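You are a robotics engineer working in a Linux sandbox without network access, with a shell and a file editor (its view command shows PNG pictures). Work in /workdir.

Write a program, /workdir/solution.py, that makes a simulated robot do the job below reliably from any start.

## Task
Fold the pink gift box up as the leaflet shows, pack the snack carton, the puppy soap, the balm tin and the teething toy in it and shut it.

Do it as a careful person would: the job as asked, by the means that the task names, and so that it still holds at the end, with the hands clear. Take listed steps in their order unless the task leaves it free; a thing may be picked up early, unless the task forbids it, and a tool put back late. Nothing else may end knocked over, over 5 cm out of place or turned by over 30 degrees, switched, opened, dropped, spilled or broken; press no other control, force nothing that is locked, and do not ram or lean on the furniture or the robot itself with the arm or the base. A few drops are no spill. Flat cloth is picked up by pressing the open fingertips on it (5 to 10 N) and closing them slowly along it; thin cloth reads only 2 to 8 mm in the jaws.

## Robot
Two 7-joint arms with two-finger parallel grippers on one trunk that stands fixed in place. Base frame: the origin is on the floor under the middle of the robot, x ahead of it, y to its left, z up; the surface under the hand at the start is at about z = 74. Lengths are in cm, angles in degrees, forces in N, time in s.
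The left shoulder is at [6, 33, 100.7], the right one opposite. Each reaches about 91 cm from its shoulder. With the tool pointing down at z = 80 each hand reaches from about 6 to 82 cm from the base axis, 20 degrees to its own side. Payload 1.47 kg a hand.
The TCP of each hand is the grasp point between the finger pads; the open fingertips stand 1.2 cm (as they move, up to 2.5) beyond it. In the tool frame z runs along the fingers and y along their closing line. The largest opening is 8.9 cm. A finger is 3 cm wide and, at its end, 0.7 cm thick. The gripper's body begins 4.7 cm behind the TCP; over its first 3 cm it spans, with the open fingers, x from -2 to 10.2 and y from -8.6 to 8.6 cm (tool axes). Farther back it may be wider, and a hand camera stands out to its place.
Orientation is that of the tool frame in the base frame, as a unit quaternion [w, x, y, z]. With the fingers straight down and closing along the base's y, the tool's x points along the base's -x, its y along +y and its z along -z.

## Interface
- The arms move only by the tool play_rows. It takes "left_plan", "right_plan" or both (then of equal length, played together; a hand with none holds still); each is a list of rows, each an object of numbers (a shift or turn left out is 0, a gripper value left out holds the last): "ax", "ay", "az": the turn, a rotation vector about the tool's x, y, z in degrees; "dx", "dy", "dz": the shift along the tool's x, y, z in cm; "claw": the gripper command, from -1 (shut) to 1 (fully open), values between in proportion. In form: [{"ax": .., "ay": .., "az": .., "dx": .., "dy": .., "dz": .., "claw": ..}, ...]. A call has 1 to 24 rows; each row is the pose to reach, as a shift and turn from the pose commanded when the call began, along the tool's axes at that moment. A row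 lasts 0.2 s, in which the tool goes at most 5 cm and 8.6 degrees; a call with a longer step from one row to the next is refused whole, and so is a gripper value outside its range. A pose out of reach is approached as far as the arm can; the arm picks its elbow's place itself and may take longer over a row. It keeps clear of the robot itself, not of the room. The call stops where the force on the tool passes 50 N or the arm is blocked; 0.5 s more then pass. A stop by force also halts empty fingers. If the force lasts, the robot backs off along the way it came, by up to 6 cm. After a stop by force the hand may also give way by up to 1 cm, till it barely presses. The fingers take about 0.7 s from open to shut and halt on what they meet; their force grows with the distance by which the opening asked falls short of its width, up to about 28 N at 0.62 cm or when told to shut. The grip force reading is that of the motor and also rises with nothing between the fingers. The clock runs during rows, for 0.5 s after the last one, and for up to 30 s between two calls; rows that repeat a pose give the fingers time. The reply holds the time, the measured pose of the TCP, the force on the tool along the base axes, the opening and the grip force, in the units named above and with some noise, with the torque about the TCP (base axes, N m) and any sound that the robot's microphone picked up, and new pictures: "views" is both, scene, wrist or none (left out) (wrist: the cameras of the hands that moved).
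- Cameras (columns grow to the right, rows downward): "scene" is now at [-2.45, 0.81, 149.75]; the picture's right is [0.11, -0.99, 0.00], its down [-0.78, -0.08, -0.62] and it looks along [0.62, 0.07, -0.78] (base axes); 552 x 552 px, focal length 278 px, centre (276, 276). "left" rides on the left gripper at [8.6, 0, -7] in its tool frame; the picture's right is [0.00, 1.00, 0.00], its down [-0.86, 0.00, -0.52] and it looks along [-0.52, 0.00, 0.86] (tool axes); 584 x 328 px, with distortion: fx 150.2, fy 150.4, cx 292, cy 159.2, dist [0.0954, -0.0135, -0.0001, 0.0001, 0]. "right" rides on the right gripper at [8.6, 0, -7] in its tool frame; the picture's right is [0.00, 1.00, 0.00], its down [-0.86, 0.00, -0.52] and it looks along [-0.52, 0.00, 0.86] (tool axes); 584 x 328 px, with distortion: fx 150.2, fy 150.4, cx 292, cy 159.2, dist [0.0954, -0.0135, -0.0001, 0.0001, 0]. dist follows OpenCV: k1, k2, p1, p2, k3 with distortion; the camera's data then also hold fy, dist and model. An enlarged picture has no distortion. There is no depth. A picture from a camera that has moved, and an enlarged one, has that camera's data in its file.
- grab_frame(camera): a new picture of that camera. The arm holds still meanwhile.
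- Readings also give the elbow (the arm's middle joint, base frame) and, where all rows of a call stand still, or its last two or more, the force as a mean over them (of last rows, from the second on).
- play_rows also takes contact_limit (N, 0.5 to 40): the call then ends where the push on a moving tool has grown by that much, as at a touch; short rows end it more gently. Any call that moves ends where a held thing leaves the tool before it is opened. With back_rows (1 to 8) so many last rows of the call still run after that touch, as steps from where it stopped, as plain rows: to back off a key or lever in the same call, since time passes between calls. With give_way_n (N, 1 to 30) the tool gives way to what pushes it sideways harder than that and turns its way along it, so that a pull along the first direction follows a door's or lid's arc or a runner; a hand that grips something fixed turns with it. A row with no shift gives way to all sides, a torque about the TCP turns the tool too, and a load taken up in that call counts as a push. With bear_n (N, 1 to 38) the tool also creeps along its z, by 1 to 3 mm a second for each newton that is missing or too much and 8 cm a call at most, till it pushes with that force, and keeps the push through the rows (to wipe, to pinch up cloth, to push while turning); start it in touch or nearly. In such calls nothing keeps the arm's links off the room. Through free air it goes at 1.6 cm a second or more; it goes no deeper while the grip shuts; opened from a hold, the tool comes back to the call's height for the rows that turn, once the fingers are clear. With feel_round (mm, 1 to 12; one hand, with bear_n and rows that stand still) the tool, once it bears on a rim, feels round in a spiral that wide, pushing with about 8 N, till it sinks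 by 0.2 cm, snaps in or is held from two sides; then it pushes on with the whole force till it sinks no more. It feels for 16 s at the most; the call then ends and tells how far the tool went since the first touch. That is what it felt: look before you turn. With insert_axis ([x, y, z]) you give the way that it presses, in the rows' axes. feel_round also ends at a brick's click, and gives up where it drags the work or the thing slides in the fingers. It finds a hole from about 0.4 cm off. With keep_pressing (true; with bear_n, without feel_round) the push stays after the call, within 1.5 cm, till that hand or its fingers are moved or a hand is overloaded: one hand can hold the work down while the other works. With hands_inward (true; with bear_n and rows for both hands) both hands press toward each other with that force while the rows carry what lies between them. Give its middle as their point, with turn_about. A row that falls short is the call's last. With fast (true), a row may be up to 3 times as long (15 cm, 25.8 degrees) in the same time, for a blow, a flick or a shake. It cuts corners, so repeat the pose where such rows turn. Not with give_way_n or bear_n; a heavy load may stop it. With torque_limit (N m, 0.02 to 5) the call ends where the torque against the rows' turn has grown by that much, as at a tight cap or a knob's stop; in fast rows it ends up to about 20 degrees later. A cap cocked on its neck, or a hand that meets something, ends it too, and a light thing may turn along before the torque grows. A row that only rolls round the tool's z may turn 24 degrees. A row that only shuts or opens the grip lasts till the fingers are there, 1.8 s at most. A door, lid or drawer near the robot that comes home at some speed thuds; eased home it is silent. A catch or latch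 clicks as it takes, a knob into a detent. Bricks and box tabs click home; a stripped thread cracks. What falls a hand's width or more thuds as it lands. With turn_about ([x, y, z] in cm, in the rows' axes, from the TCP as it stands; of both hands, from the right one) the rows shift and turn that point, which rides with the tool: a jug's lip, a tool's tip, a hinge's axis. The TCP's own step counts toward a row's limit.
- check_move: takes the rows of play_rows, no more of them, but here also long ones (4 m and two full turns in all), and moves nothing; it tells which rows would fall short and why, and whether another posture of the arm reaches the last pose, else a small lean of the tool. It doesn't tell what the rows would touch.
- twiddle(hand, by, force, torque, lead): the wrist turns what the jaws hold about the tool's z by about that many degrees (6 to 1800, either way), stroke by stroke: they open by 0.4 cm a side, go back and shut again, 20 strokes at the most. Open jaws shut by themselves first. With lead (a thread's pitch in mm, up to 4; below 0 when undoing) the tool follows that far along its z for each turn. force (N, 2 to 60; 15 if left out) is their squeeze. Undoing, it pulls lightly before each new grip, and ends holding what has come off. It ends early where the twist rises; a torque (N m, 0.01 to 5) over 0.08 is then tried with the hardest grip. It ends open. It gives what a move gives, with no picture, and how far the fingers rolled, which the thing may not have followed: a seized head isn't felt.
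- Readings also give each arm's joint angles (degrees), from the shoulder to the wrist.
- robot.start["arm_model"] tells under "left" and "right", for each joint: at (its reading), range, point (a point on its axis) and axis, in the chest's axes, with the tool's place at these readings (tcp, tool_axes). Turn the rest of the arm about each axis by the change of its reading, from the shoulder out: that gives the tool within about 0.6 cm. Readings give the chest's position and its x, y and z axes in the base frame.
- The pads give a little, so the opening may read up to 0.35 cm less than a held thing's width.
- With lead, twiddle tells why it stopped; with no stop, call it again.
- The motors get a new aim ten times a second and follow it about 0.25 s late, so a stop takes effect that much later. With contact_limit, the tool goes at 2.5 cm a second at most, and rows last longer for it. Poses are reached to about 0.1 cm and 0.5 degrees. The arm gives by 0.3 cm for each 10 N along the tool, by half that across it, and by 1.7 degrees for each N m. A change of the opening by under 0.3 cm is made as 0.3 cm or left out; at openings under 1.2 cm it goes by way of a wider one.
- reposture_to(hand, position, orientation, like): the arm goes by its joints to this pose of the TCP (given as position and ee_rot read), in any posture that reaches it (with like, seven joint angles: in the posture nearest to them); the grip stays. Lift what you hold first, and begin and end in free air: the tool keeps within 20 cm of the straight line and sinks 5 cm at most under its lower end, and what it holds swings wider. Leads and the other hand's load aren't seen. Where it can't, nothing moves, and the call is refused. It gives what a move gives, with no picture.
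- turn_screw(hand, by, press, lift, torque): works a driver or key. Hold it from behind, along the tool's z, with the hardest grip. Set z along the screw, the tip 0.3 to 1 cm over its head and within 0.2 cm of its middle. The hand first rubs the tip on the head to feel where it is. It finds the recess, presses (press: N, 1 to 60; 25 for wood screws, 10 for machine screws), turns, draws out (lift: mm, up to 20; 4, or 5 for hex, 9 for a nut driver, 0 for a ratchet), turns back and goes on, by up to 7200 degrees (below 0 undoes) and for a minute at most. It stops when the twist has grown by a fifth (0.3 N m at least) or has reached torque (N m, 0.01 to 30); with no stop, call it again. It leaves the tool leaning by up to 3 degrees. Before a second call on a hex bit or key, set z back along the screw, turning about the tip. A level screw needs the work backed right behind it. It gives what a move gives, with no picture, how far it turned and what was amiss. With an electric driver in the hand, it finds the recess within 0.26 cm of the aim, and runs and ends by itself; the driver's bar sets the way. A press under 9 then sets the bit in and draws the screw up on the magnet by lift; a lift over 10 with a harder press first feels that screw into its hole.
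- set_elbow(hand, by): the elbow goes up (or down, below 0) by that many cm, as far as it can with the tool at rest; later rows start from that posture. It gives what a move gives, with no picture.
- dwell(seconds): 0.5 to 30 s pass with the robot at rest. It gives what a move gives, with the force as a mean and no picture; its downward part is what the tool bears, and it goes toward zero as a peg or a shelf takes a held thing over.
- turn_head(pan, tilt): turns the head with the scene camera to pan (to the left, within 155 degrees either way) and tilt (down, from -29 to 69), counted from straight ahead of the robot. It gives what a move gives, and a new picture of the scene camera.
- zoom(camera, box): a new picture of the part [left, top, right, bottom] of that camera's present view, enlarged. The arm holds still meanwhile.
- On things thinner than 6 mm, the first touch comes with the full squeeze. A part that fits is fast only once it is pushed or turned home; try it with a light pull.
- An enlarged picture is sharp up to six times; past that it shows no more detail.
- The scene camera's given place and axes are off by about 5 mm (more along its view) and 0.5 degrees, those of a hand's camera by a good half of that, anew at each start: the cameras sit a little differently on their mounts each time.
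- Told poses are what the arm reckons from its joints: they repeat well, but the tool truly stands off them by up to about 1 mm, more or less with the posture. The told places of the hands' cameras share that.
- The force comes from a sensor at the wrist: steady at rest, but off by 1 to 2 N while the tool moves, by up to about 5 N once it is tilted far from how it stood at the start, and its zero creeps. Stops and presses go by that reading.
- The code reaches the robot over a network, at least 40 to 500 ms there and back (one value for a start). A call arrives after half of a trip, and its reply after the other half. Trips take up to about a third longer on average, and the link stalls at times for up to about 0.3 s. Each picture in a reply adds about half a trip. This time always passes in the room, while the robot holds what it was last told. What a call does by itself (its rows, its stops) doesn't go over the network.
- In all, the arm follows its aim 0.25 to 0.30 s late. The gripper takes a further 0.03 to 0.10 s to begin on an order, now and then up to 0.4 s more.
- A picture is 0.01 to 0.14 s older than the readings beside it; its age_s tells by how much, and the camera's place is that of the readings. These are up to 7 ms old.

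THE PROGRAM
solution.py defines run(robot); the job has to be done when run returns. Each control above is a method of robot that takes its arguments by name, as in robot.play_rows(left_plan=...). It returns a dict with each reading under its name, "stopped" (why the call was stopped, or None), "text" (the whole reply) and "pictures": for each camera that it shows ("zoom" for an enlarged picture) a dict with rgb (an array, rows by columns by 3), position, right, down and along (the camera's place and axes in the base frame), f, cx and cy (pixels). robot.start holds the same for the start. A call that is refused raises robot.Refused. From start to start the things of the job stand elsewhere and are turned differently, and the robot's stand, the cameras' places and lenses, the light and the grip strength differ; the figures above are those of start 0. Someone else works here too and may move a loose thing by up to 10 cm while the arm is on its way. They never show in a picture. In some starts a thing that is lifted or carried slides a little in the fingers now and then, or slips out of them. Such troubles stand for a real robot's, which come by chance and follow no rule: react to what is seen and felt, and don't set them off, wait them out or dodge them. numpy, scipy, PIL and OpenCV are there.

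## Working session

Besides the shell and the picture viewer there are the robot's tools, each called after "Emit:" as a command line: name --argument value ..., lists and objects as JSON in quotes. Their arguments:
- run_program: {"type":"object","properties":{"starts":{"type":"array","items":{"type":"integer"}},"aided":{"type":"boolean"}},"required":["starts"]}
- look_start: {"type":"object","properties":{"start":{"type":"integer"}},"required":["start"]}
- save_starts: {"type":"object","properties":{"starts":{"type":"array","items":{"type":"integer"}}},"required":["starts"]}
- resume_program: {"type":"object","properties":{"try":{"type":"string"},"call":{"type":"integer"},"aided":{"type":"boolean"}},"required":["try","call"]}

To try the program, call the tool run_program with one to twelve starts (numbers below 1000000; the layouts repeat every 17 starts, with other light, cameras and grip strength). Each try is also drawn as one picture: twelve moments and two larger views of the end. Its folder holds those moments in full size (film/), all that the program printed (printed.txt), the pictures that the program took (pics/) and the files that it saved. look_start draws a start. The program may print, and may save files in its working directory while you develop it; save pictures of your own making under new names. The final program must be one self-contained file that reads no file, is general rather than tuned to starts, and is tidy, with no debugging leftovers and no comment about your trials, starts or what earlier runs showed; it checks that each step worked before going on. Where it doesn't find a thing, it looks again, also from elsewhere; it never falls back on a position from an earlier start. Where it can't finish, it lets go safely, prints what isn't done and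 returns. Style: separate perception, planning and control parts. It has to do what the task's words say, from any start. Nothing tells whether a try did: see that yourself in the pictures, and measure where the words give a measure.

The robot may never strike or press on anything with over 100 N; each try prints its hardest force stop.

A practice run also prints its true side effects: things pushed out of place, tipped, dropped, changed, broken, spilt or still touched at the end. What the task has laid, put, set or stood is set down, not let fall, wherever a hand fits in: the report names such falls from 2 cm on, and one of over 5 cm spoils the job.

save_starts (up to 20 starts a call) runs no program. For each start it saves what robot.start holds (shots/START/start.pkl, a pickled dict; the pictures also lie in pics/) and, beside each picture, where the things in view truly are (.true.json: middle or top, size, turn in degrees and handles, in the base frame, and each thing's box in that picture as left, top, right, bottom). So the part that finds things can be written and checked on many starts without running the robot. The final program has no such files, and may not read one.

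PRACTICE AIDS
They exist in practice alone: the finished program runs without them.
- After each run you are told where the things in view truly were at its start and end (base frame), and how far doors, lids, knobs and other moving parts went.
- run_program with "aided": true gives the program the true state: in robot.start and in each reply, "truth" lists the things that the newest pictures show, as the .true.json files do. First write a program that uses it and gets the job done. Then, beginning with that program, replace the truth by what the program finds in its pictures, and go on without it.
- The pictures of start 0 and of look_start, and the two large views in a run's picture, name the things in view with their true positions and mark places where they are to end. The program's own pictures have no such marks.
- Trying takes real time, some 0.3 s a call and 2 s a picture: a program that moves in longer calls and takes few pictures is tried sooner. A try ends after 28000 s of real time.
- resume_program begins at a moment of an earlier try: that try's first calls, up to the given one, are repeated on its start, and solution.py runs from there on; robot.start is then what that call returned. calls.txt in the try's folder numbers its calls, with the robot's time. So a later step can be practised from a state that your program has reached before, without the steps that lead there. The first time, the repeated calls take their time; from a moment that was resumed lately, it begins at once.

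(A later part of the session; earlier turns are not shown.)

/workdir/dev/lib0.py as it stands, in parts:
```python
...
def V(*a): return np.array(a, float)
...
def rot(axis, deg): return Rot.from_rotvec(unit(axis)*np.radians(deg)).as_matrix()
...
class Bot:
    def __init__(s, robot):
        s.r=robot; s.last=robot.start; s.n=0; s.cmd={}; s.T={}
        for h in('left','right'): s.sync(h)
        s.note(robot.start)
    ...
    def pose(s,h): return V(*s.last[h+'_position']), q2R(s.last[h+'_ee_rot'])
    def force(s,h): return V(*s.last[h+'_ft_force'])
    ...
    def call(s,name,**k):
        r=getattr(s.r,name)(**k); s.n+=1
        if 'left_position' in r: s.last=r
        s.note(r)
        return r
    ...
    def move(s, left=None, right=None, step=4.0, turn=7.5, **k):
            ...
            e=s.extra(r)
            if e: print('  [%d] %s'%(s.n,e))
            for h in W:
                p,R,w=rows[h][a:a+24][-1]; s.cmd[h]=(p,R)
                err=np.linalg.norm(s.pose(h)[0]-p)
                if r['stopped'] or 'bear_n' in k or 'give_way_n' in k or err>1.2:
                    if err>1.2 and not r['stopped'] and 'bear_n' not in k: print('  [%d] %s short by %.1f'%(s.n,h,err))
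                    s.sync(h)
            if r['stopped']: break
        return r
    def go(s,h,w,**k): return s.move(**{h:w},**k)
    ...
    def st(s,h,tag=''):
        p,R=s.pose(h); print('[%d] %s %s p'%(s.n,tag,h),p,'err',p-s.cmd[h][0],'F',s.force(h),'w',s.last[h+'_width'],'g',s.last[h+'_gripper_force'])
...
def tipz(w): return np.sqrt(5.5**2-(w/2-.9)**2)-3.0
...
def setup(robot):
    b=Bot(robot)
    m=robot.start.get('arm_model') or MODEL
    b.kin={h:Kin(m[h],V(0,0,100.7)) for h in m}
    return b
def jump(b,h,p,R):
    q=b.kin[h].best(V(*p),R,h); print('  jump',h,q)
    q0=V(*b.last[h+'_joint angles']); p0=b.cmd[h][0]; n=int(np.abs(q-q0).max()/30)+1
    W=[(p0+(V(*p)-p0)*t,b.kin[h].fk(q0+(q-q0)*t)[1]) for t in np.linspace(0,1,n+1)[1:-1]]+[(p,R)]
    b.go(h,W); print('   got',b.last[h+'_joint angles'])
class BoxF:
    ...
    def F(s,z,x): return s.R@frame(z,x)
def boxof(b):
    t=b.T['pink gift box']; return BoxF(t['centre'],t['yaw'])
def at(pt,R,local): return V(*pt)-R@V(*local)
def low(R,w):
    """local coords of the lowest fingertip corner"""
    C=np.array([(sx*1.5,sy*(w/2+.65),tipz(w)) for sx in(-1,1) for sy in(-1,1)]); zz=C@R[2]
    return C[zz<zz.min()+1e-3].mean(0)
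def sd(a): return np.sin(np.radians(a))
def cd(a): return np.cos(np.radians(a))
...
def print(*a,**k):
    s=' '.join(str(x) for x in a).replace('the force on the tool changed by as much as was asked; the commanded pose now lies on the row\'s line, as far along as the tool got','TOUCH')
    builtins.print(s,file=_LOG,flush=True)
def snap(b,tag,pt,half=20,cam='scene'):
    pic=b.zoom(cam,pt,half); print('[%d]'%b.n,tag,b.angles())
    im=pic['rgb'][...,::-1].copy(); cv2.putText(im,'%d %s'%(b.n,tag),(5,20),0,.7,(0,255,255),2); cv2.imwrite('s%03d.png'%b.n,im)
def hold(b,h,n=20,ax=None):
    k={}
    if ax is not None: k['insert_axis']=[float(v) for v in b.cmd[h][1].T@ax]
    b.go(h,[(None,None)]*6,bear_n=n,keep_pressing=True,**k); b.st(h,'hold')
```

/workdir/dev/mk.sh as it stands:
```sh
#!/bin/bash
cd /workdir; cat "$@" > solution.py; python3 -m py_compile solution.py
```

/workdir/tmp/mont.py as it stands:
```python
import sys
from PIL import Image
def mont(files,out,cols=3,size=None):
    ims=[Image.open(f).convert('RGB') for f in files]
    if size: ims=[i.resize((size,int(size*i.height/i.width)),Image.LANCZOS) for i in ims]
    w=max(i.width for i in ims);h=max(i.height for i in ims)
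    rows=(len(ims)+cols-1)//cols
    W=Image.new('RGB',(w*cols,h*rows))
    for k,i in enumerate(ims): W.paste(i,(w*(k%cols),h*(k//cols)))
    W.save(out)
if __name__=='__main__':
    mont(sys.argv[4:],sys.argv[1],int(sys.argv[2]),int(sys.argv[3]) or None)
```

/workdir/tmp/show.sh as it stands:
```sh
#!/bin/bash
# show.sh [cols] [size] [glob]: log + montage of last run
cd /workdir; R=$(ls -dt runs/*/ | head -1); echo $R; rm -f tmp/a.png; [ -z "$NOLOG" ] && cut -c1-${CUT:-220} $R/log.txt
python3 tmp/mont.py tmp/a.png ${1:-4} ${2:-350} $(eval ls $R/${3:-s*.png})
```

```bash
cd /workdir
cat > dev/e02.py <<'EOF'
def run(robot):
    b=setup(robot); B=boxof(b)
    def look(tag=''): snap(b,tag,B(0,-4,3),15)
    Rr=B.F((-sd(40),0,-cd(40)),(0,1,0))
    l=low(Rr,0)
    b.go('right',(None,None,0))
    R0=B.F((0,0,-1),(-1,0,0))
    jump(b,'left',V(45,35,100),R0)
    p,R=b.pose('left'); snap(b,'tip',p+R@V(0,4.6,.8),2.2,'left')
    jump(b,'right',at(B(6,3,12),Rr,l),Rr)
    b.go('right',(at(B(6,3,.5),Rr,l),Rr))
    hold(b,'right',25,-Z)
    u0=-3.5
    sy=-np.sign((R0.T@B.v)[1])
    for name,tilt,w,yy in (('inner',0,8.9,sy*4.45),('inner',-3,8.9,sy*4.45),('outer',0,0,-sy*.68),('outer',-8,0,-sy*.68),('outer',4,0,-sy*.68)):
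        if name=='inner' and tilt<0: continue
        print('==',name,tilt); look('pre'); B=boxof(b)
        Rl=rot(B.u,tilt)@R0; loc=V(0,yy,tipz(w))
        P=lambda v,h: (at(B(u0,v,h),Rl,loc),Rl,w)
        b.go('left',[P(-12.4,10),P(-12.4,.6)])
        b.go('left',P(-12.4,-.5),contact_limit=2,step=.08)
        z0=(b.pose('left')[0]+b.pose('left')[1]@loc)[2]-74; print('z0',z0)
        b.go('left',[P(-11.45,z0),P(-11.45,z0),P(-11.45,z0)],step=.12); b.st('left')
        L=5.55
        b.go('left',[P(-5.9-L*cd(a),z0+L*sd(a)) for a in np.linspace(0,20,12)]); b.st('left'); look('lift')
        a=b.T['front wall']['now']
        if a>10:
            b.go('left',[P(-5.9-L*cd(a),z0+L*sd(a)) for a in np.linspace(20,35,6)]); b.st('left'); look('lift')
        b.go('left',[P(-13,3),P(-13,10)]); look('released')
EOF
dev/mk.sh dev/lib0.py dev/e02.py
```

```text
(no output)
```

Emit:
run_program --starts '[5]' --aided true

```text
start 5: the program ran to its end; ended at 66 s after 40 calls; force stops 0; side effects: gift box is still touched; picture: runs/007_start5/film.png
truly, at the start (base frame, cm): pink gift box middle [55.5, 22.3, 74.1], turned -88.0 degrees; snack carton middle [59.9, -24.0, 75.8], turned -159.0 degrees; pink gift box inside top [55.9, 22.3, 74.3], turned -88.0 degrees; puppy soap middle [65.9, -29.1, 75.7], turned -152.0 degrees; balm tin middle [60.9, -16.2, 75.7], turned -156.0 degrees; teething toy middle [54.9, -11.8, 75.7], turned -151.0 degrees; pink gift box right front ear middle [47.3, 10.8, 74.1], turned to -0.0 degrees (shut 90.0, open 0.0); pink gift box front wall middle [46.7, 21.9, 74.1], turned to 0.0 degrees (shut 90.0, open 0.0); pink gift box right outer wall middle [56.0, 10.6, 74.1], turned to -0.0 degrees (shut 90.0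, open 0.0); pink gift box right wall top middle [56.1, 7.3, 74.1], turned to 0.0 degrees (shut 90.0, open 0.0); pink gift box right inner wall middle [56.3, 4.2, 74.1], turned to 0.0 degrees (shut 90.0, open 0.0); gift goods board middle [60.1, -20.7, 74.6], turned -156.0 degrees; pink gift box left front ear middle [46.4, 33.0, 74.1], turned to -0.0 degrees (shut 90.0, open 0.0); pink gift box right back ear middle [64.6, 11.6, 74.1], turned to 0.0 degrees (shut 90.0, open 0.0); pink gift box back wall middle [64.3, 22.7, 74.1], turned to -0.0 degrees (shut 90.0, open 0.0); pink gift box left outer wall middle [55.0, 34.0, 74.1], turned to -0.0 degrees (shut 90.0, open 0.0)
truly, at the end (base frame, cm): pink gift box middle [56.0, 22.6, 74.1], turned -88.0 degrees; snack carton middle [59.9, -24.0, 75.8], turned -159.0 degrees; pink gift box inside top [56.3, 22.7, 74.3], turned -88.0 degrees; puppy soap middle [65.9, -29.1, 75.7], turned -152.0 degrees; balm tin middle [60.9, -16.2, 75.7], turned -156.0 degrees; teething toy middle [54.9, -11.8, 75.7], turned -151.0 degrees; pink gift box right outer wall middle [56.4, 10.9, 74.2], turned to 0.0 degrees (shut 90.0, open 0.0); pink gift box right back ear middle [65.0, 11.8, 74.2], turned to 0.0 degrees (shut 90.0, open 0.0); pink gift box right wall top middle [56.5, 7.7, 74.2], turned to -0.0 degrees (shut 90.0, open 0.0); pink gift box back wall middle [64.8, 22.9, 74.1], turned to 0.0 degrees (shut 90.0, open 0.0); pink gift box right inner wall middle [56.6, 4.5, 74.2], turned to -0.0 degrees (shut 90.0, open 0.0); pink gift box right front ear middle [47.7, 11.2, 74.2], turned to 0.0 degrees (shut 90.0, open 0.0); pink gift box front wall middle [47.2, 22.3, 74.2], turned to 0.8 degrees (shut 90.0, open 0.0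); pink gift box right lid wing middle [73.9, 13.4, 74.2], turned to 0.0 degrees (shut 90.0, open 0.0); pink gift box left front ear middle [46.9, 33.4, 74.2], turned to 0.0 degrees (shut 90.0, open 0.0); pink gift box lid middle [73.4, 23.3, 74.2], turned to -0.0 degrees (shut 90.0, open 0.0)
truly, parts that move: pink gift box right front ear turns from 90 (shut) to 0 (open) degrees: -0 at the start, -0 to -0 on the way, 0 at the end; pink gift box front wall turns from 90 (shut) to 0 (open) degrees: 0 at the start, 0 to 0.9 on the way, 0.8 at the end; pink gift box right outer wall turns from 90 (shut) to 0 (open) degrees: -0 at the start, -0 to -0 on the way, 0 at the end; pink gift box right wall top turns from 90 (shut) to 0 (open) degrees: 0 at the start, 0 to 0 on the way, -0 at the end; pink gift box right inner wall turns from 90 (shut) to 0 (open) degrees: 0 at the start, 0 to 0 on the way, -0 at the end; pink gift box left front ear turns from 90 (shut) to 0 (open) degrees: -0 at the start, -0 to -0 on the way, 0 at the end; pink gift box right back ear turns from 90 (shut) to 0 (open) degrees: 0 at the start, 0 to 0 on the way, 0 at the end; pink gift box back wall turns from 90 (shut) to 0 (open) degrees: -0 at the start, -0 to -0 on the way, 0 at the end
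```

```bash
CUT=110 /workdir/tmp/show.sh 3 450 's*.png | sed -n "1p;3p;7p"'
```

```text
runs/007_start5/
  jump left [ 19.26 -17.48 -19.89 128.23  -6.31  68.38  94.54]
   got [6.4, -16.5, -8.4, 128.3, -2.4, 68.1, 91.5]
[4] tip box [55.5, 22.3, 74.1] y-88 t0 lfe=-0 low=-0 lwt=0 liw=0 fw=0 lbe=0 bw=-0 rfe=-0 row=-0
  jump right [ 62.35  48.42 -41.79  80.58  78.91  61.94  -8.24]
   got [63.2, 49.1, -43.5, 80.6, 80.2, 62.9, -8.5]
[8] hold right p [59.03 15.5  76.37] err [0. 0. 0.] F [-6.2 -5.7 25.3] w 0.0 g 22.3
== inner 0
[9] pre box [55.8, 22.5, 74.1] y-87 t0 row=0 rbe=0 rwt=-0 bw=0 riw=-0 rfe=0 fw=0 rlw=0 l=-0 lbe=0
  [11] stopped in row 6 (left hand): TOUCH
z0 0.26294250051762447
[12]  left p [48.6  25.53 75.49] err [-0.03 -0.02  0.03] F [-1.2  0.1  2.1] w 8.87 g 0.3
[13]  left p [48.98 25.59 77.41] err [0.02 0.02 0.05] F [0.1 0.  0. ] w 8.87 g 0.1
[14] lift box [55.8, 22.5, 74.1] y-87 t0 fw=-0 row=0 rbe=0 lfe=0 rwt=-0 bw=0 low=0 riw=-0 rfe=0 lwt=0
[16] released box [55.8, 22.5, 74.1] y-87 t0 row=0 rbe=0 rwt=-0 bw=0 fw=-0 riw=-0 rfe=0 lfe=0 rlw=0 low=0
== outer 0
[17] pre box [55.8, 22.5, 74.1] y-87 t0 row=0 rbe=0 rwt=-0 bw=0 fw=-0 riw=-0 rfe=0 lfe=0 rlw=0 low=0
  [19] stopped in row 9 (left hand): TOUCH
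z0 0.024175639254025327
[20]  left p [43.38 25.42 76.43] err [-0.12  0.05 -0.02] F [-3.3  1.5  1.3] w 0.0 g 23.1
[21]  left p [43.87 25.39 78.34] err [ 0.03  0.   -0.01] F [-0.1  0.   0. ] w 0.0 g 22.6
[22] lift box [55.8, 22.6, 74.1] y-87 t0 row=0 fw=1 rbe=0 rwt=-0 lfe=0 bw=0 riw=-0 rfe=0 rlw=0 low=0
[24] released box [55.8, 22.6, 74.1] y-87 t0 row=0 rbe=0 rwt=-0 bw=0 riw=-0 rfe=0 fw=1 rlw=0 lfe=0 l=-0
== outer -8
[25] pre box [55.8, 22.6, 74.1] y-87 t0 row=0 rbe=0 rwt=-0 bw=0 riw=-0 rfe=0 fw=1 rlw=0 lfe=0 l=-0
  [27] stopped in row 10 (left hand): TOUCH
z0 -0.007501620825308919
[28]  left p [43.74 25.55 76.45] err [-0.11  0.06 -0.04] F [-3.2 -0.1  0.9] w 0.0 g 23.1
[29]  left p [44.24 25.54 78.38] err [ 0.06  0.03 -0.01] F [ 0.1 -0.1  0.1] w 0.0 g 22.7
[30] lift box [55.9, 22.6, 74.1] y-88 t0 row=0 fw=1 rbe=0 rwt=-0 lfe=0 bw=0 riw=-0 rfe=0 low=0 rlw=0
[32] released box [55.9, 22.6, 74.1] y-88 t0 row=0 rbe=0 rwt=-0 bw=0 riw=-0 rfe=0 fw=1 rlw=0 lfe=0 l=-0
== outer 4
[33] pre box [55.9, 22.6, 74.1] y-88 t0 row=0 rbe=0 rwt=-0 bw=0 riw=-0 rfe=0 fw=1 rlw=0 lfe=0 l=-0
  [35] stopped in row 8 (left hand): TOUCH
z0 0.07829455486172776
[36]  left p [43.34 25.68 76.46] err [-0.15  0.01  0.01] F [-4.1 -0.3  1.9] w 0.0 g 22.2
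[37]  left p [43.89 25.69 78.34] err [ 0.07  0.01 -0.01] F [-0.1  0.  -0.1] w 0.0 g 22.5
[38] lift box [55.9, 22.6, 74.1] y-88 t0 row=0 fw=1 rbe=0 rwt=-0 lfe=0 bw=0 riw=-0 rfe=0 rlw=0 low=-0
[40] released box [56.0, 22.6, 74.1] y-88 t0 row=0 rbe=0 rwt=-0 bw=0 riw=-0 rfe=0 fw=1 rlw=0 lfe=0 l=-0
```

View /workdir/tmp/a.png

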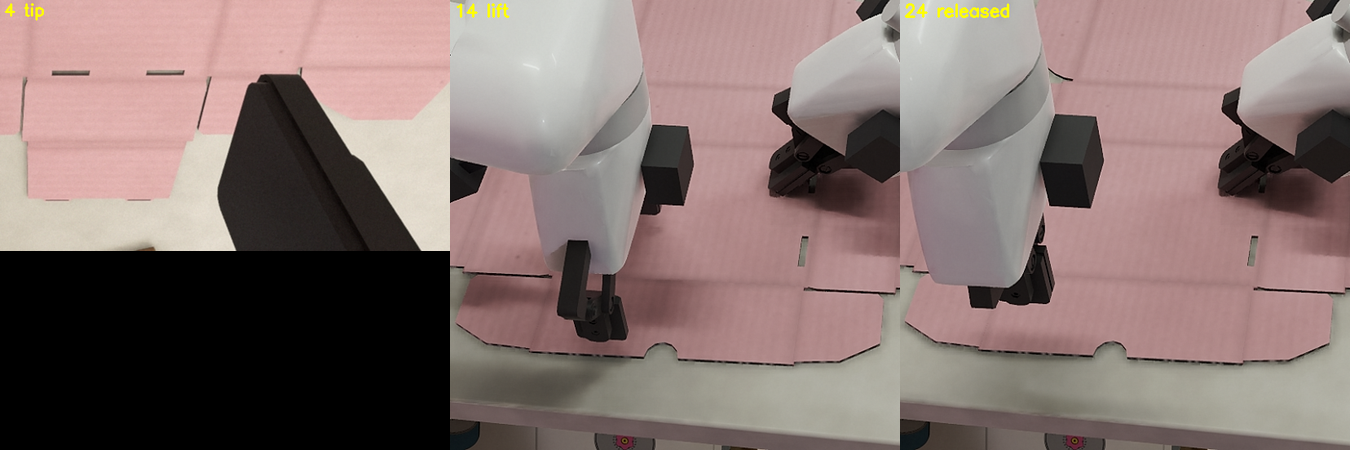

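```bash
cd /workdir && cat > dev/e02.py <<'EOF'
def run(robot):
    b=setup(robot); B=boxof(b)
    def look(tag=''): snap(b,tag,B(0,-4,3),15)
    Rr=B.F((-sd(40),0,-cd(40)),(0,1,0))
    l=low(Rr,0)
    b.go('right',(None,None,0))
    R0=B.F((0,0,-1),(-1,0,0))
    jump(b,'left',V(45,35,100),R0)
    jump(b,'right',at(B(6,3,12),Rr,l),Rr)
    b.go('right',(at(B(5,3,.5),Rr,l),Rr))
    hold(b,'right',35,-Z)
    u0=-1
    sy=-np.sign((R0.T@B.v)[1])
    for name,tilt,w,yy,F in (('inner',3,8.9,sy*4.45,6),('outer',0,0,-sy*.68,7),('outer',8,0,-sy*.68,8),('outer',8,0,-sy*.68,14),('outer',0,0,-sy*.68,14)):
        print('==',name,tilt,F); look('pre'); B=boxof(b)
        Rl=rot(B.u,tilt)@R0; loc=V(0,yy,tipz(w))
        P=lambda v,h: (at(B(u0,v,h),Rl,loc),Rl,w)
        b.go('left',[P(-12.4,10),P(-12.4,.6)])
        b.go('left',P(-12.4,-.5),contact_limit=2,step=.08)
        z0=(b.pose('left')[0]+b.pose('left')[1]@loc)[2]-74; print('z0',z0)
        b.go('left',[P(-11.6,z0-.03)],step=.12); b.st('left')
        ax=[float(v) for v in Rl.T@B.v]
        b.go('left',[(None,None)]*4,bear_n=F,insert_axis=ax); b.st('left')
        for dz in (.2,.3,.5):
            b.go('left',(b.cmd['left'][0]+Z*dz,Rl),bear_n=F,insert_axis=ax,step=.05); b.st('left'); look('lift')
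            if abs(b.force('left')[0])<1: break
        a=b.T['front wall']['now']
        b.go('left',[P(-13,1),P(-13,10)]); look('released')
        if a>5: break
    if a>5:
        B=boxof(b)
        Rl=rot(B.u,20)@R0; w=0; loc=V(0,-sy*.68,tipz(0))
        for A in (45,90,120):
            b.go('left',[P(-13,.6),P(-11,.6)])
            b.go('left',[P(-5.9-4.5*cd(a)-.15*sd(a),max(.6,.13+4.5*sd(a))) for a in np.arange(5,A+1,5)]); b.st('left'); look(A)
            b.go('left',[P(-13,2)],step=.7); look('released')
        b.call('dwell',seconds=20); look('20 s')
EOF
dev/mk.sh dev/lib0.py dev/e02.py
```

```text
(no output)
```

Emit:
run_program --starts '[5]' --aided true

```text
start 5: the program ran to its end; ended at 84 s after 37 calls; force stops 0; side effects: gift box is still touched; picture: runs/008_start5/film.png
truly, at the start (base frame, cm): pink gift box middle [55.5, 22.3, 74.1], turned -88.0 degrees; snack carton middle [59.9, -24.0, 75.8], turned -159.0 degrees; pink gift box inside top [55.9, 22.3, 74.3], turned -88.0 degrees; puppy soap middle [65.9, -29.1, 75.7], turned -152.0 degrees; balm tin middle [60.9, -16.2, 75.7], turned -156.0 degrees; teething toy middle [54.9, -11.8, 75.7], turned -151.0 degrees; pink gift box right front ear middle [47.3, 10.8, 74.1], turned to -0.0 degrees (shut 90.0, open 0.0); pink gift box front wall middle [46.7, 21.9, 74.1], turned to 0.0 degrees (shut 90.0, open 0.0); pink gift box right outer wall middle [56.0, 10.6, 74.1], turned to -0.0 degrees (shut 90.0, open 0.0); pink gift box right wall top middle [56.1, 7.3, 74.1], turned to 0.0 degrees (shut 90.0, open 0.0); pink gift box right inner wall middle [56.3, 4.2, 74.1], turned to 0.0 degrees (shut 90.0, open 0.0); gift goods board middle [60.1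, -20.7, 74.6], turned -156.0 degrees; pink gift box left front ear middle [46.4, 33.0, 74.1], turned to -0.0 degrees (shut 90.0, open 0.0); pink gift box right back ear middle [64.6, 11.6, 74.1], turned to 0.0 degrees (shut 90.0, open 0.0); pink gift box back wall middle [64.3, 22.7, 74.1], turned to -0.0 degrees (shut 90.0, open 0.0); pink gift box left outer wall middle [55.0, 34.0, 74.1], turned to -0.0 degrees (shut 90.0, open 0.0)
truly, at the end (base frame, cm): pink gift box middle [56.2, 22.8, 74.1], turned -88.0 degrees; snack carton middle [59.9, -24.0, 75.8], turned -159.0 degrees; pink gift box inside top [56.6, 22.8, 74.3], turned -88.0 degrees; puppy soap middle [65.9, -29.1, 75.7], turned -152.0 degrees; balm tin middle [60.9, -16.2, 75.7], turned -156.0 degrees; teething toy middle [54.9, -11.8, 75.7], turned -151.0 degrees; pink gift box right outer wall middle [56.6, 11.0, 74.2], turned to 0.0 degrees (shut 90.0, open 0.0); pink gift box front wall middle [47.4, 22.5, 74.2], turned to -0.0 degrees (shut 90.0, open 0.0); pink gift box right back ear middle [65.2, 12.0, 74.2], turned to 0.0 degrees (shut 90.0, open 0.0); pink gift box back wall middle [65.0, 23.1, 74.1], turned to 0.0 degrees (shut 90.0, open 0.0); pink gift box right wall top middle [56.7, 7.8, 74.2], turned to -0.0 degrees (shut 90.0, open 0.0); pink gift box left front ear middle [47.1, 33.6, 74.2], turned to 0.0 degrees (shut 90.0, open 0.0); pink gift box right inner wall middle [56.8, 4.6, 74.2], turned to -0.0 degrees (shut 90.0, open 0.0); pink gift box right front ear middle [47.9, 11.4, 74.2], turned to 0.0 degrees (shut 90.0, open 0.0); pink gift box right lid wing middle [74.1, 13.6, 74.2], turned to 0.0 degrees (shut 90.0, open 0.0); pink gift box lid middle [73.6, 23.4,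 74.2], turned to -0.0 degrees (shut 90.0, open 0.0)
truly, parts that move: pink gift box right front ear turns from 90 (shut) to 0 (open) degrees: -0 at the start, -0 to -0 on the way, 0 at the end; pink gift box front wall turns from 90 (shut) to 0 (open) degrees: 0 at the start, 0 to 6.8 on the way, -0 at the end; pink gift box right outer wall turns from 90 (shut) to 0 (open) degrees: -0 at the start, -0 to -0 on the way, 0 at the end; pink gift box right wall top turns from 90 (shut) to 0 (open) degrees: 0 at the start, 0 to 0 on the way, -0 at the end; pink gift box right inner wall turns from 90 (shut) to 0 (open) degrees: 0 at the start, 0 to 0 on the way, -0 at the end; pink gift box left front ear turns from 90 (shut) to 0 (open) degrees: -0 at the start, -0 to -0 on the way, 0 at the end; pink gift box right back ear turns from 90 (shut) to 0 (open) degrees: 0 at the start, 0 to 0 on the way, 0 at the end; pink gift box back wall turns from 90 (shut) to 0 (open) degrees: -0 at the start, -0 to -0 on the way, 0 at the end
```

```bash
CUT=110 /workdir/tmp/show.sh 5 300
```

```text
runs/008_start5/
  jump left [ 19.26 -17.48 -19.89 128.23  -6.31  68.38  94.54]
   got [6.4, -16.5, -8.4, 128.3, -2.4, 68.1, 91.5]
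  jump right [ 62.35  48.42 -41.79  80.58  78.91  61.94  -8.24]
   got [63.4, 49.0, -43.6, 80.6, 80.1, 62.9, -8.2]
[7] hold right p [59.07 16.54 76.4 ] err [0. 0. 0.] F [-8.5 -8.1 34.4] w 0.0 g 22.8
== inner 3 6
[8] pre box [55.9, 22.6, 74.1] y-87 t0 row=0 rbe=0 bw=0 rwt=-0 riw=-0 rfe=0 fw=0 rlw=0 l=-0 low=0
  [10] stopped in row 10 (left hand): TOUCH
z0 0.04646882668588148
[11]  left p [48.55 23.12 75.46] err [-0.09 -0.02  0.01] F [-1.9  0.2  2.6] w 8.87 g 0.3
[12]  left p [48.6  23.17 75.44] err [0. 0. 0.] F [-5.1  0.3  2.5] w 8.87 g 0.1
[13]  left p [48.67 23.25 75.44] err [0. 0. 0.] F [-4.4  0.6  0.6] w 8.87 g 0.1
[14] lift box [56.0, 22.7, 74.1] y-88 t0 fw=0 row=0 rbe=0 bw=0 rwt=-0 lfe=0 rfe=0 riw=-0 low=0 rlw=0
[15]  left p [48.8  23.3  75.74] err [0. 0. 0.] F [-4.8  1.1 -0.6] w 8.87 g 0.2
[16] lift box [56.1, 22.7, 74.1] y-88 t0 fw=3 row=0 rbe=0 bw=0 rwt=-0 lfe=0 rfe=0 riw=-0 low=0 rlw=0
[17]  left p [48.88 23.31 76.19] err [0. 0. 0.] F [-5.9  1.1 -1.4] w 8.87 g 0.1
[18] lift box [56.1, 22.7, 74.1] y-88 t0 fw=7 row=0 rbe=0 bw=0 rwt=-0 lfe=0 rfe=0 riw=-0 low=0 rlw=0
[20] released box [56.1, 22.7, 74.1] y-88 t0 row=0 rbe=0 bw=0 rwt=-0 fw=0 riw=-0 rfe=0 rlw=0 lfe=0 l=-0
[22]  left p [45.84 23.2  79.63] err [ 0.43 -0.13  0.27] F [-0.1  0.2  0.1] w 0.0 g 22.8
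[23] 45 box [56.1, 22.7, 74.1] y-88 t0 fw=-0 row=0 rbe=0 bw=0 rwt=-0 lfe=0 riw=-0 rfe=0 rlw=0 l=-0
[25] released box [56.1, 22.7, 74.1] y-88 t0 row=0 fw=-0 rbe=0 bw=0 rwt=-0 lfe=0 riw=-0 rfe=0 rlw=0 l=-0
[27]  left p [48.95 23.37 80.92] err [ 0.4  -0.07  0.24] F [-0.1  0.1  0.1] w 0.0 g 22.6
[28] 90 box [56.1, 22.8, 74.1] y-88 t0 row=0 fw=-0 rbe=0 bw=0 rwt=-0 lfe=0 riw=-0 rfe=0 low=0 rlw=0
[30] released box [56.1, 22.8, 74.1] y-88 t0 row=0 fw=-0 rbe=0 bw=0 rwt=-0 lfe=0 riw=-0 rfe=0 rlw=0 l=-0
[32]  left p [51.23 23.44 80.3 ] err [ 0.41 -0.08  0.23] F [-0.3 -0.2  0.2] w 0.0 g 22.8
[33] 120 box [56.1, 22.8, 74.1] y-88 t0 row=0 fw=-0 rbe=0 bw=0 rwt=-0 lfe=0 riw=-0 rfe=0 low=0 rlw=0
[35] released box [56.1, 22.8, 74.1] y-88 t0 row=0 fw=-0 rbe=0 bw=0 rwt=-0 lfe=0 riw=-0 rfe=0 rlw=0 l=-0
[37] 20 s box [56.2, 22.8, 74.1] y-88 t0 row=0 fw=-0 rbe=0 bw=0 rwt=-0 lfe=0 riw=-0 rfe=0 rlw=0 l=-0
```

```bash
cd /workdir
python3 - <<'EOF'
s=open('/workdir/dev/lib0.py').read()
s=s.replace("""            if r['stopped']: break
""","""                elif err>.17 and np.linalg.norm(s.force(h))<1.0: s.cmd[h]=(s.pose(h)[0],R)
            if r['stopped']: break
""")
open('/workdir/dev/lib0.py','w').write(s)
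EOF
cat > dev/e03.py <<'EOF'
def run(robot):
    b=setup(robot)
    B=BoxF((56.1,22.7),-88)
    def look(tag=''): snap(b,tag,B(0,-4,3),15)
    R0=B.F((0,0,-1),(-1,0,0)); u0=-1
    sy=-np.sign((R0.T@B.v)[1])
    Rl=rot(B.u,3)@R0; w=8.9; loc=V(0,sy*4.45,tipz(w))
    P=lambda v,h: (at(B(u0,v,h),Rl,loc),Rl,w)
    ax=[float(v) for v in Rl.T@B.v]
    for dz,F in ((.5,6),(.5,5),(.5,4)):
        b.go('left',(b.cmd['left'][0]+Z*dz,Rl),bear_n=F,insert_axis=ax,step=.1); b.st('left'); look('lift')
    a0=b.T['front wall']['now']
    for A in (45,90,120,150):
        if A>100: loc=V(0,sy*4.45,tipz(w))
        r=5.6 if A==45 else 4.3
        b.go('left',[P(-5.9-r*cd(a)-.15*sd(a),max(.3,r*sd(a)-.1)) for a in np.linspace(a0,A,12)]); b.st('left'); look(A)
        u0=-3.2
        b.go('left',[P(-5.9-r*cd(a)-.15*sd(a),max(.3,r*sd(a)-.1)) for a in np.linspace(A,A-40,8)]+[P(-12.5,.5)]); look('released')
        a0=b.T['front wall']['now']-10
        b.call('dwell',seconds=20); look('20 s')
EOF
sed -i "s/        s.r=robot; s.last=robot.start; /        s.r=robot; s.last=robot.start if 'left_position' in robot.start else robot.dwell(seconds=.5); /" dev/lib0.py
dev/mk.sh dev/lib0.py dev/e03.py
```

```text
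(no output)
```

Emit:
resume_program --try "008_start5" --call 17 --aided true

```text
start 5: the program ran to its end; ended at 147 s after 31 calls; force stops 0; side effects: gift box is still touched; picture: runs/009_start5/film.png
truly, at the start (base frame, cm): pink gift box middle [55.5, 22.3, 74.1], turned -88.0 degrees; snack carton middle [59.9, -24.0, 75.8], turned -159.0 degrees; pink gift box inside top [55.9, 22.3, 74.3], turned -88.0 degrees; puppy soap middle [65.9, -29.1, 75.7], turned -152.0 degrees; balm tin middle [60.9, -16.2, 75.7], turned -156.0 degrees; teething toy middle [54.9, -11.8, 75.7], turned -151.0 degrees; pink gift box right front ear middle [47.3, 10.8, 74.1], turned to -0.0 degrees (shut 90.0, open 0.0); pink gift box front wall middle [46.7, 21.9, 74.1], turned to 0.0 degrees (shut 90.0, open 0.0); pink gift box right outer wall middle [56.0, 10.6, 74.1], turned to -0.0 degrees (shut 90.0, open 0.0); pink gift box right wall top middle [56.1, 7.3, 74.1], turned to 0.0 degrees (shut 90.0, open 0.0); pink gift box right inner wall middle [56.3, 4.2, 74.1], turned to 0.0 degrees (shut 90.0, open 0.0); gift goods board middle [60.1, -20.7, 74.6], turned -156.0 degrees; pink gift box left front ear middle [46.4, 33.0, 74.1], turned to -0.0 degrees (shut 90.0, open 0.0); pink gift box right back ear middle [64.6, 11.6, 74.1], turned to 0.0 degrees (shut 90.0, open 0.0); pink gift box back wall middle [64.3, 22.7, 74.1], turned to -0.0 degrees (shut 90.0, open 0.0); pink gift box left outer wall middle [55.0, 34.0, 74.1], turned to -0.0 degrees (shut 90.0, open 0.0)
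truly, at the end (base frame, cm): pink gift box middle [56.2, 22.8, 74.1], turned -88.0 degrees; snack carton middle [59.9, -24.0, 75.8], turned -159.0 degrees; pink gift box inside top [56.6, 22.8, 74.3], turned -88.0 degrees; puppy soap middle [65.9, -29.1, 75.7], turned -152.0 degrees; balm tin middle [60.9, -16.2, 75.7], turned -156.0 degrees; teething toy middle [54.9, -11.8, 75.7], turned -151.0 degrees; pink gift box front wall middle [47.4, 22.5, 74.2], turned to -0.0 degrees (shut 90.0, open 0.0); pink gift box right outer wall middle [56.6, 11.1, 74.2], turned to 0.0 degrees (shut 90.0, open 0.0); pink gift box right back ear middle [65.3, 12.0, 74.2], turned to 0.0 degrees (shut 90.0, open 0.0); pink gift box left front ear middle [47.1, 33.6, 74.2], turned to 0.1 degrees (shut 90.0, open 0.0); pink gift box back wall middle [65.0, 23.1, 74.1], turned to 0.0 degrees (shut 90.0, open 0.0); pink gift box right wall top middle [56.8, 7.8, 74.2], turned to -0.0 degrees (shut 90.0, open 0.0); pink gift box left outer wall middle [55.8, 34.6, 74.2], turned to 0.1 degrees (shut 90.0, open 0.0); pink gift box right inner wall middle [56.9, 4.7, 74.2], turned to -0.0 degrees (shut 90.0, open 0.0); pink gift box right front ear middle [48.0, 11.4, 74.2], turned to 0.0 degrees (shut 90.0, open 0.0); pink gift box left wall top middle [55.6, 37.8, 74.2], turned to 0.0 degrees (shut 90.0, open 0.0)
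truly, parts that move: pink gift box right front ear turns from 90 (shut) to 0 (open) degrees: -0 at the start, -0 to -0 on the way, 0 at the end; pink gift box front wall turns from 90 (shut) to 0 (open) degrees: 0 at the start, 0 to 6.8 on the way, -0 at the end; pink gift box right outer wall turns from 90 (shut) to 0 (open) degrees: -0 at the start, -0 to -0 on the way, 0 at the end; pink gift box right wall top turns from 90 (shut) to 0 (open) degrees: 0 at the start, 0 to 0 on the way, -0 at the end; pink gift box right inner wall turns from 90 (shut) to 0 (open) degrees: 0 at the start, 0 to 0 on the way, -0 at the end; pink gift box left front ear turns from 90 (shut) to 0 (open) degrees: -0 at the start, -0 to 0.1 on the way, 0.1 at the end; pink gift box right back ear turns from 90 (shut) to 0 (open) degrees: 0 at the start, 0 to 0 on the way, 0 at the end; pink gift box back wall turns from 90 (shut) to 0 (open) degrees: -0 at the start, -0 to -0 on the way, 0 at the end
```

```bash
CUT=100 /workdir/tmp/show.sh 5 300
```

```text
runs/009_start5/
[1]  left p [49.64 23.18 76.97] err [0. 0. 0.] F [-0.3 -0.2 -0.3] w 8.87 g 0.1
[3] lift box [56.1, 22.7, 74.1] y-88 t0 fw=0 row=0 rbe=0 bw=0 rwt=-0 lfe=0 rfe=0 riw=-0 low=0 rlw=0
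[4]  left p [50.72 23.24 77.5 ] err [0. 0. 0.] F [0.  0.  0.1] w 8.87 g 0.0
[5] lift box [56.1, 22.7, 74.1] y-88 t0 fw=0 row=0 rbe=0 bw=0 rwt=-0 lfe=0 riw=-0 rfe=0 low=0 rlw=0
[6]  left p [51.55 23.24 77.99] err [0. 0. 0.] F [ 0.  -0.1  0. ] w 8.87 g 0.1
[7] lift box [56.1, 22.7, 74.1] y-88 t0 fw=0 row=0 rbe=0 bw=0 rwt=-0 lfe=0 riw=-0 low=0 rfe=0 rlw=0
[8]  left p [50.5  23.49 79.26] err [ 0.02 -0.01 -0.03] F [ 0.  -0.1  0.1] w 8.87 g 0.0
[9] 45 box [56.1, 22.7, 74.1] y-88 t0 fw=-0 row=0 rbe=0 bw=0 rwt=-0 lfe=0 riw=-0 rfe=0 low=0 rlw=0
[11] released box [56.1, 22.8, 74.1] y-88 t0 fw=-0 row=0 rbe=0 lfe=0 bw=0 rwt=-0 low=0 riw=-0 rfe=0 
[13] 20 s box [56.2, 22.8, 74.1] y-88 t0 fw=-0 row=0 rbe=0 lfe=0 bw=0 rwt=-0 low=0 riw=-0 rfe=0 lwt=
[14]  left p [54.36 25.89 79.62] err [ 0.04  0.05 -0.01] F [0. 0. 0.] w 8.87 g 0.0
[15] 90 box [56.2, 22.8, 74.1] y-88 t0 row=0 rbe=0 bw=0 fw=-0 rwt=-0 low=0 lfe=0 riw=-0 rfe=0 lwt=0
[17] released box [56.2, 22.8, 74.1] y-88 t0 fw=-0 row=0 rbe=0 lfe=0 bw=0 rwt=-0 low=0 riw=-0 rfe=0 
[19] 20 s box [56.2, 22.8, 74.1] y-88 t0 fw=-0 row=0 rbe=0 lfe=0 bw=0 rwt=-0 low=0 riw=-0 rfe=0 lwt=
[20]  left p [56.54 25.99 78.91] err [0. 0. 0.] F [ 0.  -0.1  0. ] w 8.87 g 0.0
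[21] 120 box [56.2, 22.8, 74.1] y-88 t0 row=0 rbe=0 bw=0 rwt=-0 low=0 fw=-0 lbe=0 riw=-0 lwt=0 rfe=0
[23] released box [56.2, 22.8, 74.1] y-88 t0 fw=-0 row=0 rbe=0 lfe=0 bw=0 rwt=-0 low=0 riw=-0 rfe=0 
[25] 20 s box [56.2, 22.8, 74.1] y-88 t0 fw=-0 row=0 rbe=0 lfe=0 bw=0 rwt=-0 low=0 riw=-0 rfe=0 lwt=
[26]  left p [58.1  25.97 77.49] err [-0.02 -0.    0.01] F [-0.1 -0.1  0. ] w 8.87 g 0.1
[27] 150 box [56.2, 22.8, 74.1] y-88 t0 row=0 rbe=0 bw=0 low=0 rwt=-0 lbe=0 fw=-0 lwt=0 riw=-0 rfe=0
[29] released box [56.2, 22.8, 74.1] y-88 t0 fw=-0 row=0 rbe=0 lfe=0 bw=0 rwt=-0 low=0 riw=-0 rfe=0 
[31] 20 s box [56.2, 22.8, 74.1] y-88 t0 fw=-0 row=0 rbe=0 lfe=0 bw=0 rwt=-0 low=0 riw=-0 rfe=0 lwt=
```

```bash
cd /workdir && cat > dev/e03.py <<'EOF'
def run(robot):
    b=setup(robot)
    B=BoxF((56.1,22.7),-88)
    def look(tag=''): snap(b,tag,B(0,-4,3),15)
    R0=B.F((0,0,-1),(-1,0,0)); u0=-1
    sy=-np.sign((R0.T@B.v)[1])
    Rl=rot(B.u,3)@R0; w=8.9; loc=V(0,sy*4.45,tipz(w))
    P=lambda v,h: (at(B(u0,v,h),Rl,loc),Rl,w)
    ax=[float(v) for v in Rl.T@B.v]
    e=b.pose('left')[0]+b.pose('left')[1]@loc
    W=[]
    for dz,t in ((.15,3),(.3,7),(.42,13),(.55,19),(.7,25),(.9,30),(1.2,33),(1.5,35)):
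        Rl=rot(B.u,t)@R0; W.append((at(e+Z*dz,Rl,loc),Rl))
    b.go('left',W,bear_n=6,insert_axis=ax); b.st('left'); look('lift')
    a0=b.T['front wall']['now']
    if a0<5: return
    for A in (30,60,90,120,140):
        r=4.5
        def Q(a):
            R=rot(B.u,np.clip(80-a,3,35))@R0
            return (at(B(u0,-5.9-r*cd(a)-.15*sd(a),max(.45,r*sd(a)-.1)),R,loc),R)
        b.go('left',[Q(a) for a in np.linspace(a0,A,12)]+[Q(A)]*3); b.st('left'); look(A)
        b.go('left',[Q(a) for a in np.linspace(A,A-10,3)]+[Q(A-10)]*3); b.st('left'); look(A-10)
        u0=-3.2
        a0=max(A-60,5)
        b.go('left',[Q(a) for a in np.linspace(A-10,a0,8)]+[Q(a0)]*3);  b.st('left');look('released')
        if A>80: b.call('dwell',seconds=20); look('20 s')
EOF
dev/mk.sh dev/lib0.py dev/e03.py
```

```text
(no output)
```

Emit:
resume_program --try "008_start5" --call 12 --aided true

```text
start 5: the program ran to its end; ended at 32 s after 3 calls; force stops 0; side effects: gift box is still touched; picture: runs/010_start5/film.png
truly, at the start (base frame, cm): pink gift box middle [55.5, 22.3, 74.1], turned -88.0 degrees; snack carton middle [59.9, -24.0, 75.8], turned -159.0 degrees; pink gift box inside top [55.9, 22.3, 74.3], turned -88.0 degrees; puppy soap middle [65.9, -29.1, 75.7], turned -152.0 degrees; balm tin middle [60.9, -16.2, 75.7], turned -156.0 degrees; teething toy middle [54.9, -11.8, 75.7], turned -151.0 degrees; pink gift box right front ear middle [47.3, 10.8, 74.1], turned to -0.0 degrees (shut 90.0, open 0.0); pink gift box front wall middle [46.7, 21.9, 74.1], turned to 0.0 degrees (shut 90.0, open 0.0); pink gift box right outer wall middle [56.0, 10.6, 74.1], turned to -0.0 degrees (shut 90.0, open 0.0); pink gift box right wall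 top middle [56.1, 7.3, 74.1], turned to 0.0 degrees (shut 90.0, open 0.0); pink gift box right inner wall middle [56.3, 4.2, 74.1], turned to 0.0 degrees (shut 90.0, open 0.0); gift goods board middle [60.1, -20.7, 74.6], turned -156.0 degrees; pink gift box left front ear middle [46.4, 33.0, 74.1], turned to -0.0 degrees (shut 90.0, open 0.0); pink gift box right back ear middle [64.6, 11.6, 74.1], turned to 0.0 degrees (shut 90.0, open 0.0); pink gift box back wall middle [64.3, 22.7, 74.1], turned to -0.0 degrees (shut 90.0, open 0.0); pink gift box left outer wall middle [55.0, 34.0, 74.1], turned to -0.0 degrees (shut 90.0, open 0.0)
truly, at the end (base frame, cm): pink gift box middle [56.2, 22.8, 74.1], turned -88.0 degrees; snack carton middle [59.9, -24.0, 75.8], turned -159.0 degrees; pink gift box inside top [56.6, 22.8, 74.3], turned -88.0 degrees; puppy soap middle [65.9, -29.1, 75.7], turned -152.0 degrees; balm tin middle [60.9, -16.2, 75.7], turned -156.0 degrees; teething toy middle [54.9, -11.8, 75.7], turned -151.0 degrees; pink gift box front wall middle [47.4, 22.5, 74.2], turned to 1.0 degrees (shut 90.0, open 0.0); pink gift box right outer wall middle [56.6, 11.0, 74.2], turned to 0.0 degrees (shut 90.0, open 0.0); pink gift box right back ear middle [65.2, 11.9, 74.2], turned to 0.0 degrees (shut 90.0, open 0.0); pink gift box back wall middle [65.0, 23.0, 74.1], turned to 0.0 degrees (shut 90.0, open 0.0); pink gift box right wall top middle [56.7, 7.8, 74.2], turned to -0.0 degrees (shut 90.0, open 0.0); pink gift box left front ear middle [47.2, 33.6, 74.2], turned to 0.0 degrees (shut 90.0, open 0.0); pink gift box right inner wall middle [56.8, 4.6, 74.2], turned to -0.0 degrees (shut 90.0, open 0.0); pink gift box right front ear middle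 [47.9, 11.4, 74.2], turned to 0.0 degrees (shut 90.0, open 0.0); pink gift box left outer wall middle [55.9, 34.5, 74.2], turned to 0.1 degrees (shut 90.0, open 0.0); pink gift box right lid wing middle [74.1, 13.4, 74.2], turned to 0.0 degrees (shut 90.0, open 0.0)
truly, parts that move: pink gift box right front ear turns from 90 (shut) to 0 (open) degrees: -0 at the start, -0 to -0 on the way, 0 at the end; pink gift box front wall turns from 90 (shut) to 0 (open) degrees: 0 at the start, 0 to 1 on the way, 1 at the end; pink gift box right outer wall turns from 90 (shut) to 0 (open) degrees: -0 at the start, -0 to -0 on the way, 0 at the end; pink gift box right wall top turns from 90 (shut) to 0 (open) degrees: 0 at the start, 0 to 0 on the way, -0 at the end; pink gift box right inner wall turns from 90 (shut) to 0 (open) degrees: 0 at the start, 0 to 0 on the way, -0 at the end; pink gift box left front ear turns from 90 (shut) to 0 (open) degrees: -0 at the start, -0 to -0 on the way, 0 at the end; pink gift box right back ear turns from 90 (shut) to 0 (open) degrees: 0 at the start, 0 to 0 on the way, 0 at the end; pink gift box back wall turns from 90 (shut) to 0 (open) degrees: -0 at the start, -0 to -0 on the way, 0 at the end
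```

```bash
CUT=90 /workdir/tmp/show.sh 6 250
```

```text
runs/010_start5/
[1]  left p [48.18 23.21 79.28] err [0. 0. 0.] F [-0.3  0.2  0.2] w 8.87 g 0.1
[3] lift box [56.2, 22.8, 74.1] y-88 t0 fw=1 row=0 rbe=0 bw=0 rwt=-0 lfe=0 riw=-0 rfe=0 lo
```

```bash
cd /workdir && cat > dev/e03.py <<'EOF'
def run(robot):
    b=setup(robot)
    B=BoxF((55.9,22.6),-87.5)
    def look(tag=''): snap(b,tag,B(0,-4,3),15)
    R0=B.F((0,0,-1),(-1,0,0)); u0=-3
    sy=-np.sign((R0.T@B.v)[1])
    for name,tilt,w,yy,F in (('outer',0,0,-sy*.68,8),('outer',10,0,-sy*.68,8),('inner',2,8.9,sy*4.45,8),('outer',5,0,-sy*.68,14)):
        print('==',name,tilt,F); look('pre'); B=boxof(b)
        Rl=rot(B.u,tilt)@R0; loc=V(0,yy,tipz(w))
        P=lambda v,h: (at(B(u0,v,h),Rl,loc),Rl,w)
        tip=lambda: B.R.T@(b.pose('left')[0]+b.pose('left')[1]@loc-B.o)
        b.go('left',[P(-12.4,8),P(-12.4,.6)])
        b.go('left',P(-12.4,-.5),contact_limit=2,step=.08)
        z0=tip()[2]; print('z0',z0)
        b.go('left',[P(-11.6,z0-.03)],step=.12)
        ax=[float(v) for v in Rl.T@B.v]
        b.go('left',[(None,None)]*4,bear_n=F,insert_axis=ax); print(tip(),b.force('left'))
        snap(b,'w',B(*tip()),2.5,'left')
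        for dz in (.2,.2,.2,.2,.2,.2):
            b.go('left',(b.cmd['left'][0]+Z*dz,Rl),bear_n=F,insert_axis=ax,step=.05); print(tip(),b.force('left'),b.T['front wall']['now'])
            if abs(b.force('left')[0])<1: break
        snap(b,'w',B(*tip()),2.5,'left')
        b.go('left',[P(-13,1),P(-13,8)])
EOF
dev/mk.sh dev/lib0.py dev/e03.py
```

```text
(no output)
```

Emit:
resume_program --try "008_start5" --call 7 --aided true

```text
start 5: the program ran to its end; ended at 78 s after 48 calls; force stops 0; side effects: gift box is still touched; picture: runs/011_start5/film.png
truly, at the start (base frame, cm): pink gift box middle [55.5, 22.3, 74.1], turned -88.0 degrees; snack carton middle [59.9, -24.0, 75.8], turned -159.0 degrees; pink gift box inside top [55.9, 22.3, 74.3], turned -88.0 degrees; puppy soap middle [65.9, -29.1, 75.7], turned -152.0 degrees; balm tin middle [60.9, -16.2, 75.7], turned -156.0 degrees; teething toy middle [54.9, -11.8, 75.7], turned -151.0 degrees; pink gift box right front ear middle [47.3, 10.8, 74.1], turned to -0.0 degrees (shut 90.0, open 0.0); pink gift box front wall middle [46.7, 21.9, 74.1], turned to 0.0 degrees (shut 90.0, open 0.0); pink gift box right outer wall middle [56.0, 10.6, 74.1], turned to -0.0 degrees (shut 90.0, open 0.0); pink gift box right wall top middle [56.1, 7.3, 74.1], turned to 0.0 degrees (shut 90.0, open 0.0); pink gift box right inner wall middle [56.3, 4.2, 74.1], turned to 0.0 degrees (shut 90.0, open 0.0); gift goods board middle [60.1, -20.7, 74.6], turned -156.0 degrees; pink gift box left front ear middle [46.4, 33.0, 74.1], turned to -0.0 degrees (shut 90.0, open 0.0); pink gift box right back ear middle [64.6, 11.6, 74.1], turned to 0.0 degrees (shut 90.0, open 0.0); pink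 gift box back wall middle [64.3, 22.7, 74.1], turned to -0.0 degrees (shut 90.0, open 0.0); pink gift box left outer wall middle [55.0, 34.0, 74.1], turned to -0.0 degrees (shut 90.0, open 0.0)
truly, at the end (base frame, cm): pink gift box middle [56.4, 22.9, 74.1], turned -89.0 degrees; snack carton middle [59.9, -24.0, 75.8], turned -159.0 degrees; pink gift box inside top [56.8, 22.9, 74.3], turned -89.0 degrees; puppy soap middle [65.9, -29.1, 75.7], turned -152.0 degrees; balm tin middle [60.9, -16.2, 75.7], turned -156.0 degrees; teething toy middle [54.9, -11.8, 75.7], turned -151.0 degrees; pink gift box right outer wall middle [56.6, 11.1, 74.2], turned to 0.0 degrees (shut 90.0, open 0.0); pink gift box right back ear middle [65.3, 11.9, 74.2], turned to 0.0 degrees (shut 90.0, open 0.0); pink gift box back wall middle [65.3, 23.0, 74.1], turned to 0.0 degrees (shut 90.0, open 0.0); pink gift box right wall top middle [56.7, 7.9, 74.2], turned to -0.0 degrees (shut 90.0, open 0.0); pink gift box front wall middle [47.7, 22.7, 74.2], turned to -0.0 degrees (shut 90.0, open 0.0); pink gift box right inner wall middle [56.7, 4.7, 74.2], turned to -0.0 degrees (shut 90.0, open 0.0); pink gift box right front ear middle [48.0, 11.6, 74.2], turned to 0.0 degrees (shut 90.0, open 0.0); pink gift box left front ear middle [47.6, 33.8, 74.2], turned to 0.0 degrees (shut 90.0, open 0.0); pink gift box right lid wing middle [74.2, 13.3, 74.2], turned to 0.0 degrees (shut 90.0, open 0.0); pink gift box lid middle [73.9, 23.1, 74.2], turned to -0.0 degrees (shut 90.0, open 0.0)
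truly, parts that move: pink gift box right front ear turns from 90 (shut) to 0 (open) degrees: -0 at the start, -0 to -0 on the way, 0 at the end; pink gift box front wall turns from 90 (shut) to 0 (open) degrees: 0 at the start, 0 to 8.4 on the way, -0 at the end; pink gift box right outer wall turns from 90 (shut) to 0 (open) degrees: -0 at the start, -0 to -0 on the way, 0 at the end; pink gift box right wall top turns from 90 (shut) to 0 (open) degrees: 0 at the start, 0 to 0 on the way, -0 at the end; pink gift box right inner wall turns from 90 (shut) to 0 (open) degrees: 0 at the start, 0 to 0 on the way, -0 at the end; pink gift box left front ear turns from 90 (shut) to 0 (open) degrees: -0 at the start, -0 to -0 on the way, 0 at the end; pink gift box right back ear turns from 90 (shut) to 0 (open) degrees: 0 at the start, 0 to 0 on the way, 0 at the end; pink gift box back wall turns from 90 (shut) to 0 (open) degrees: -0 at the start, -0 to -0 on the way, 0 at the end
```

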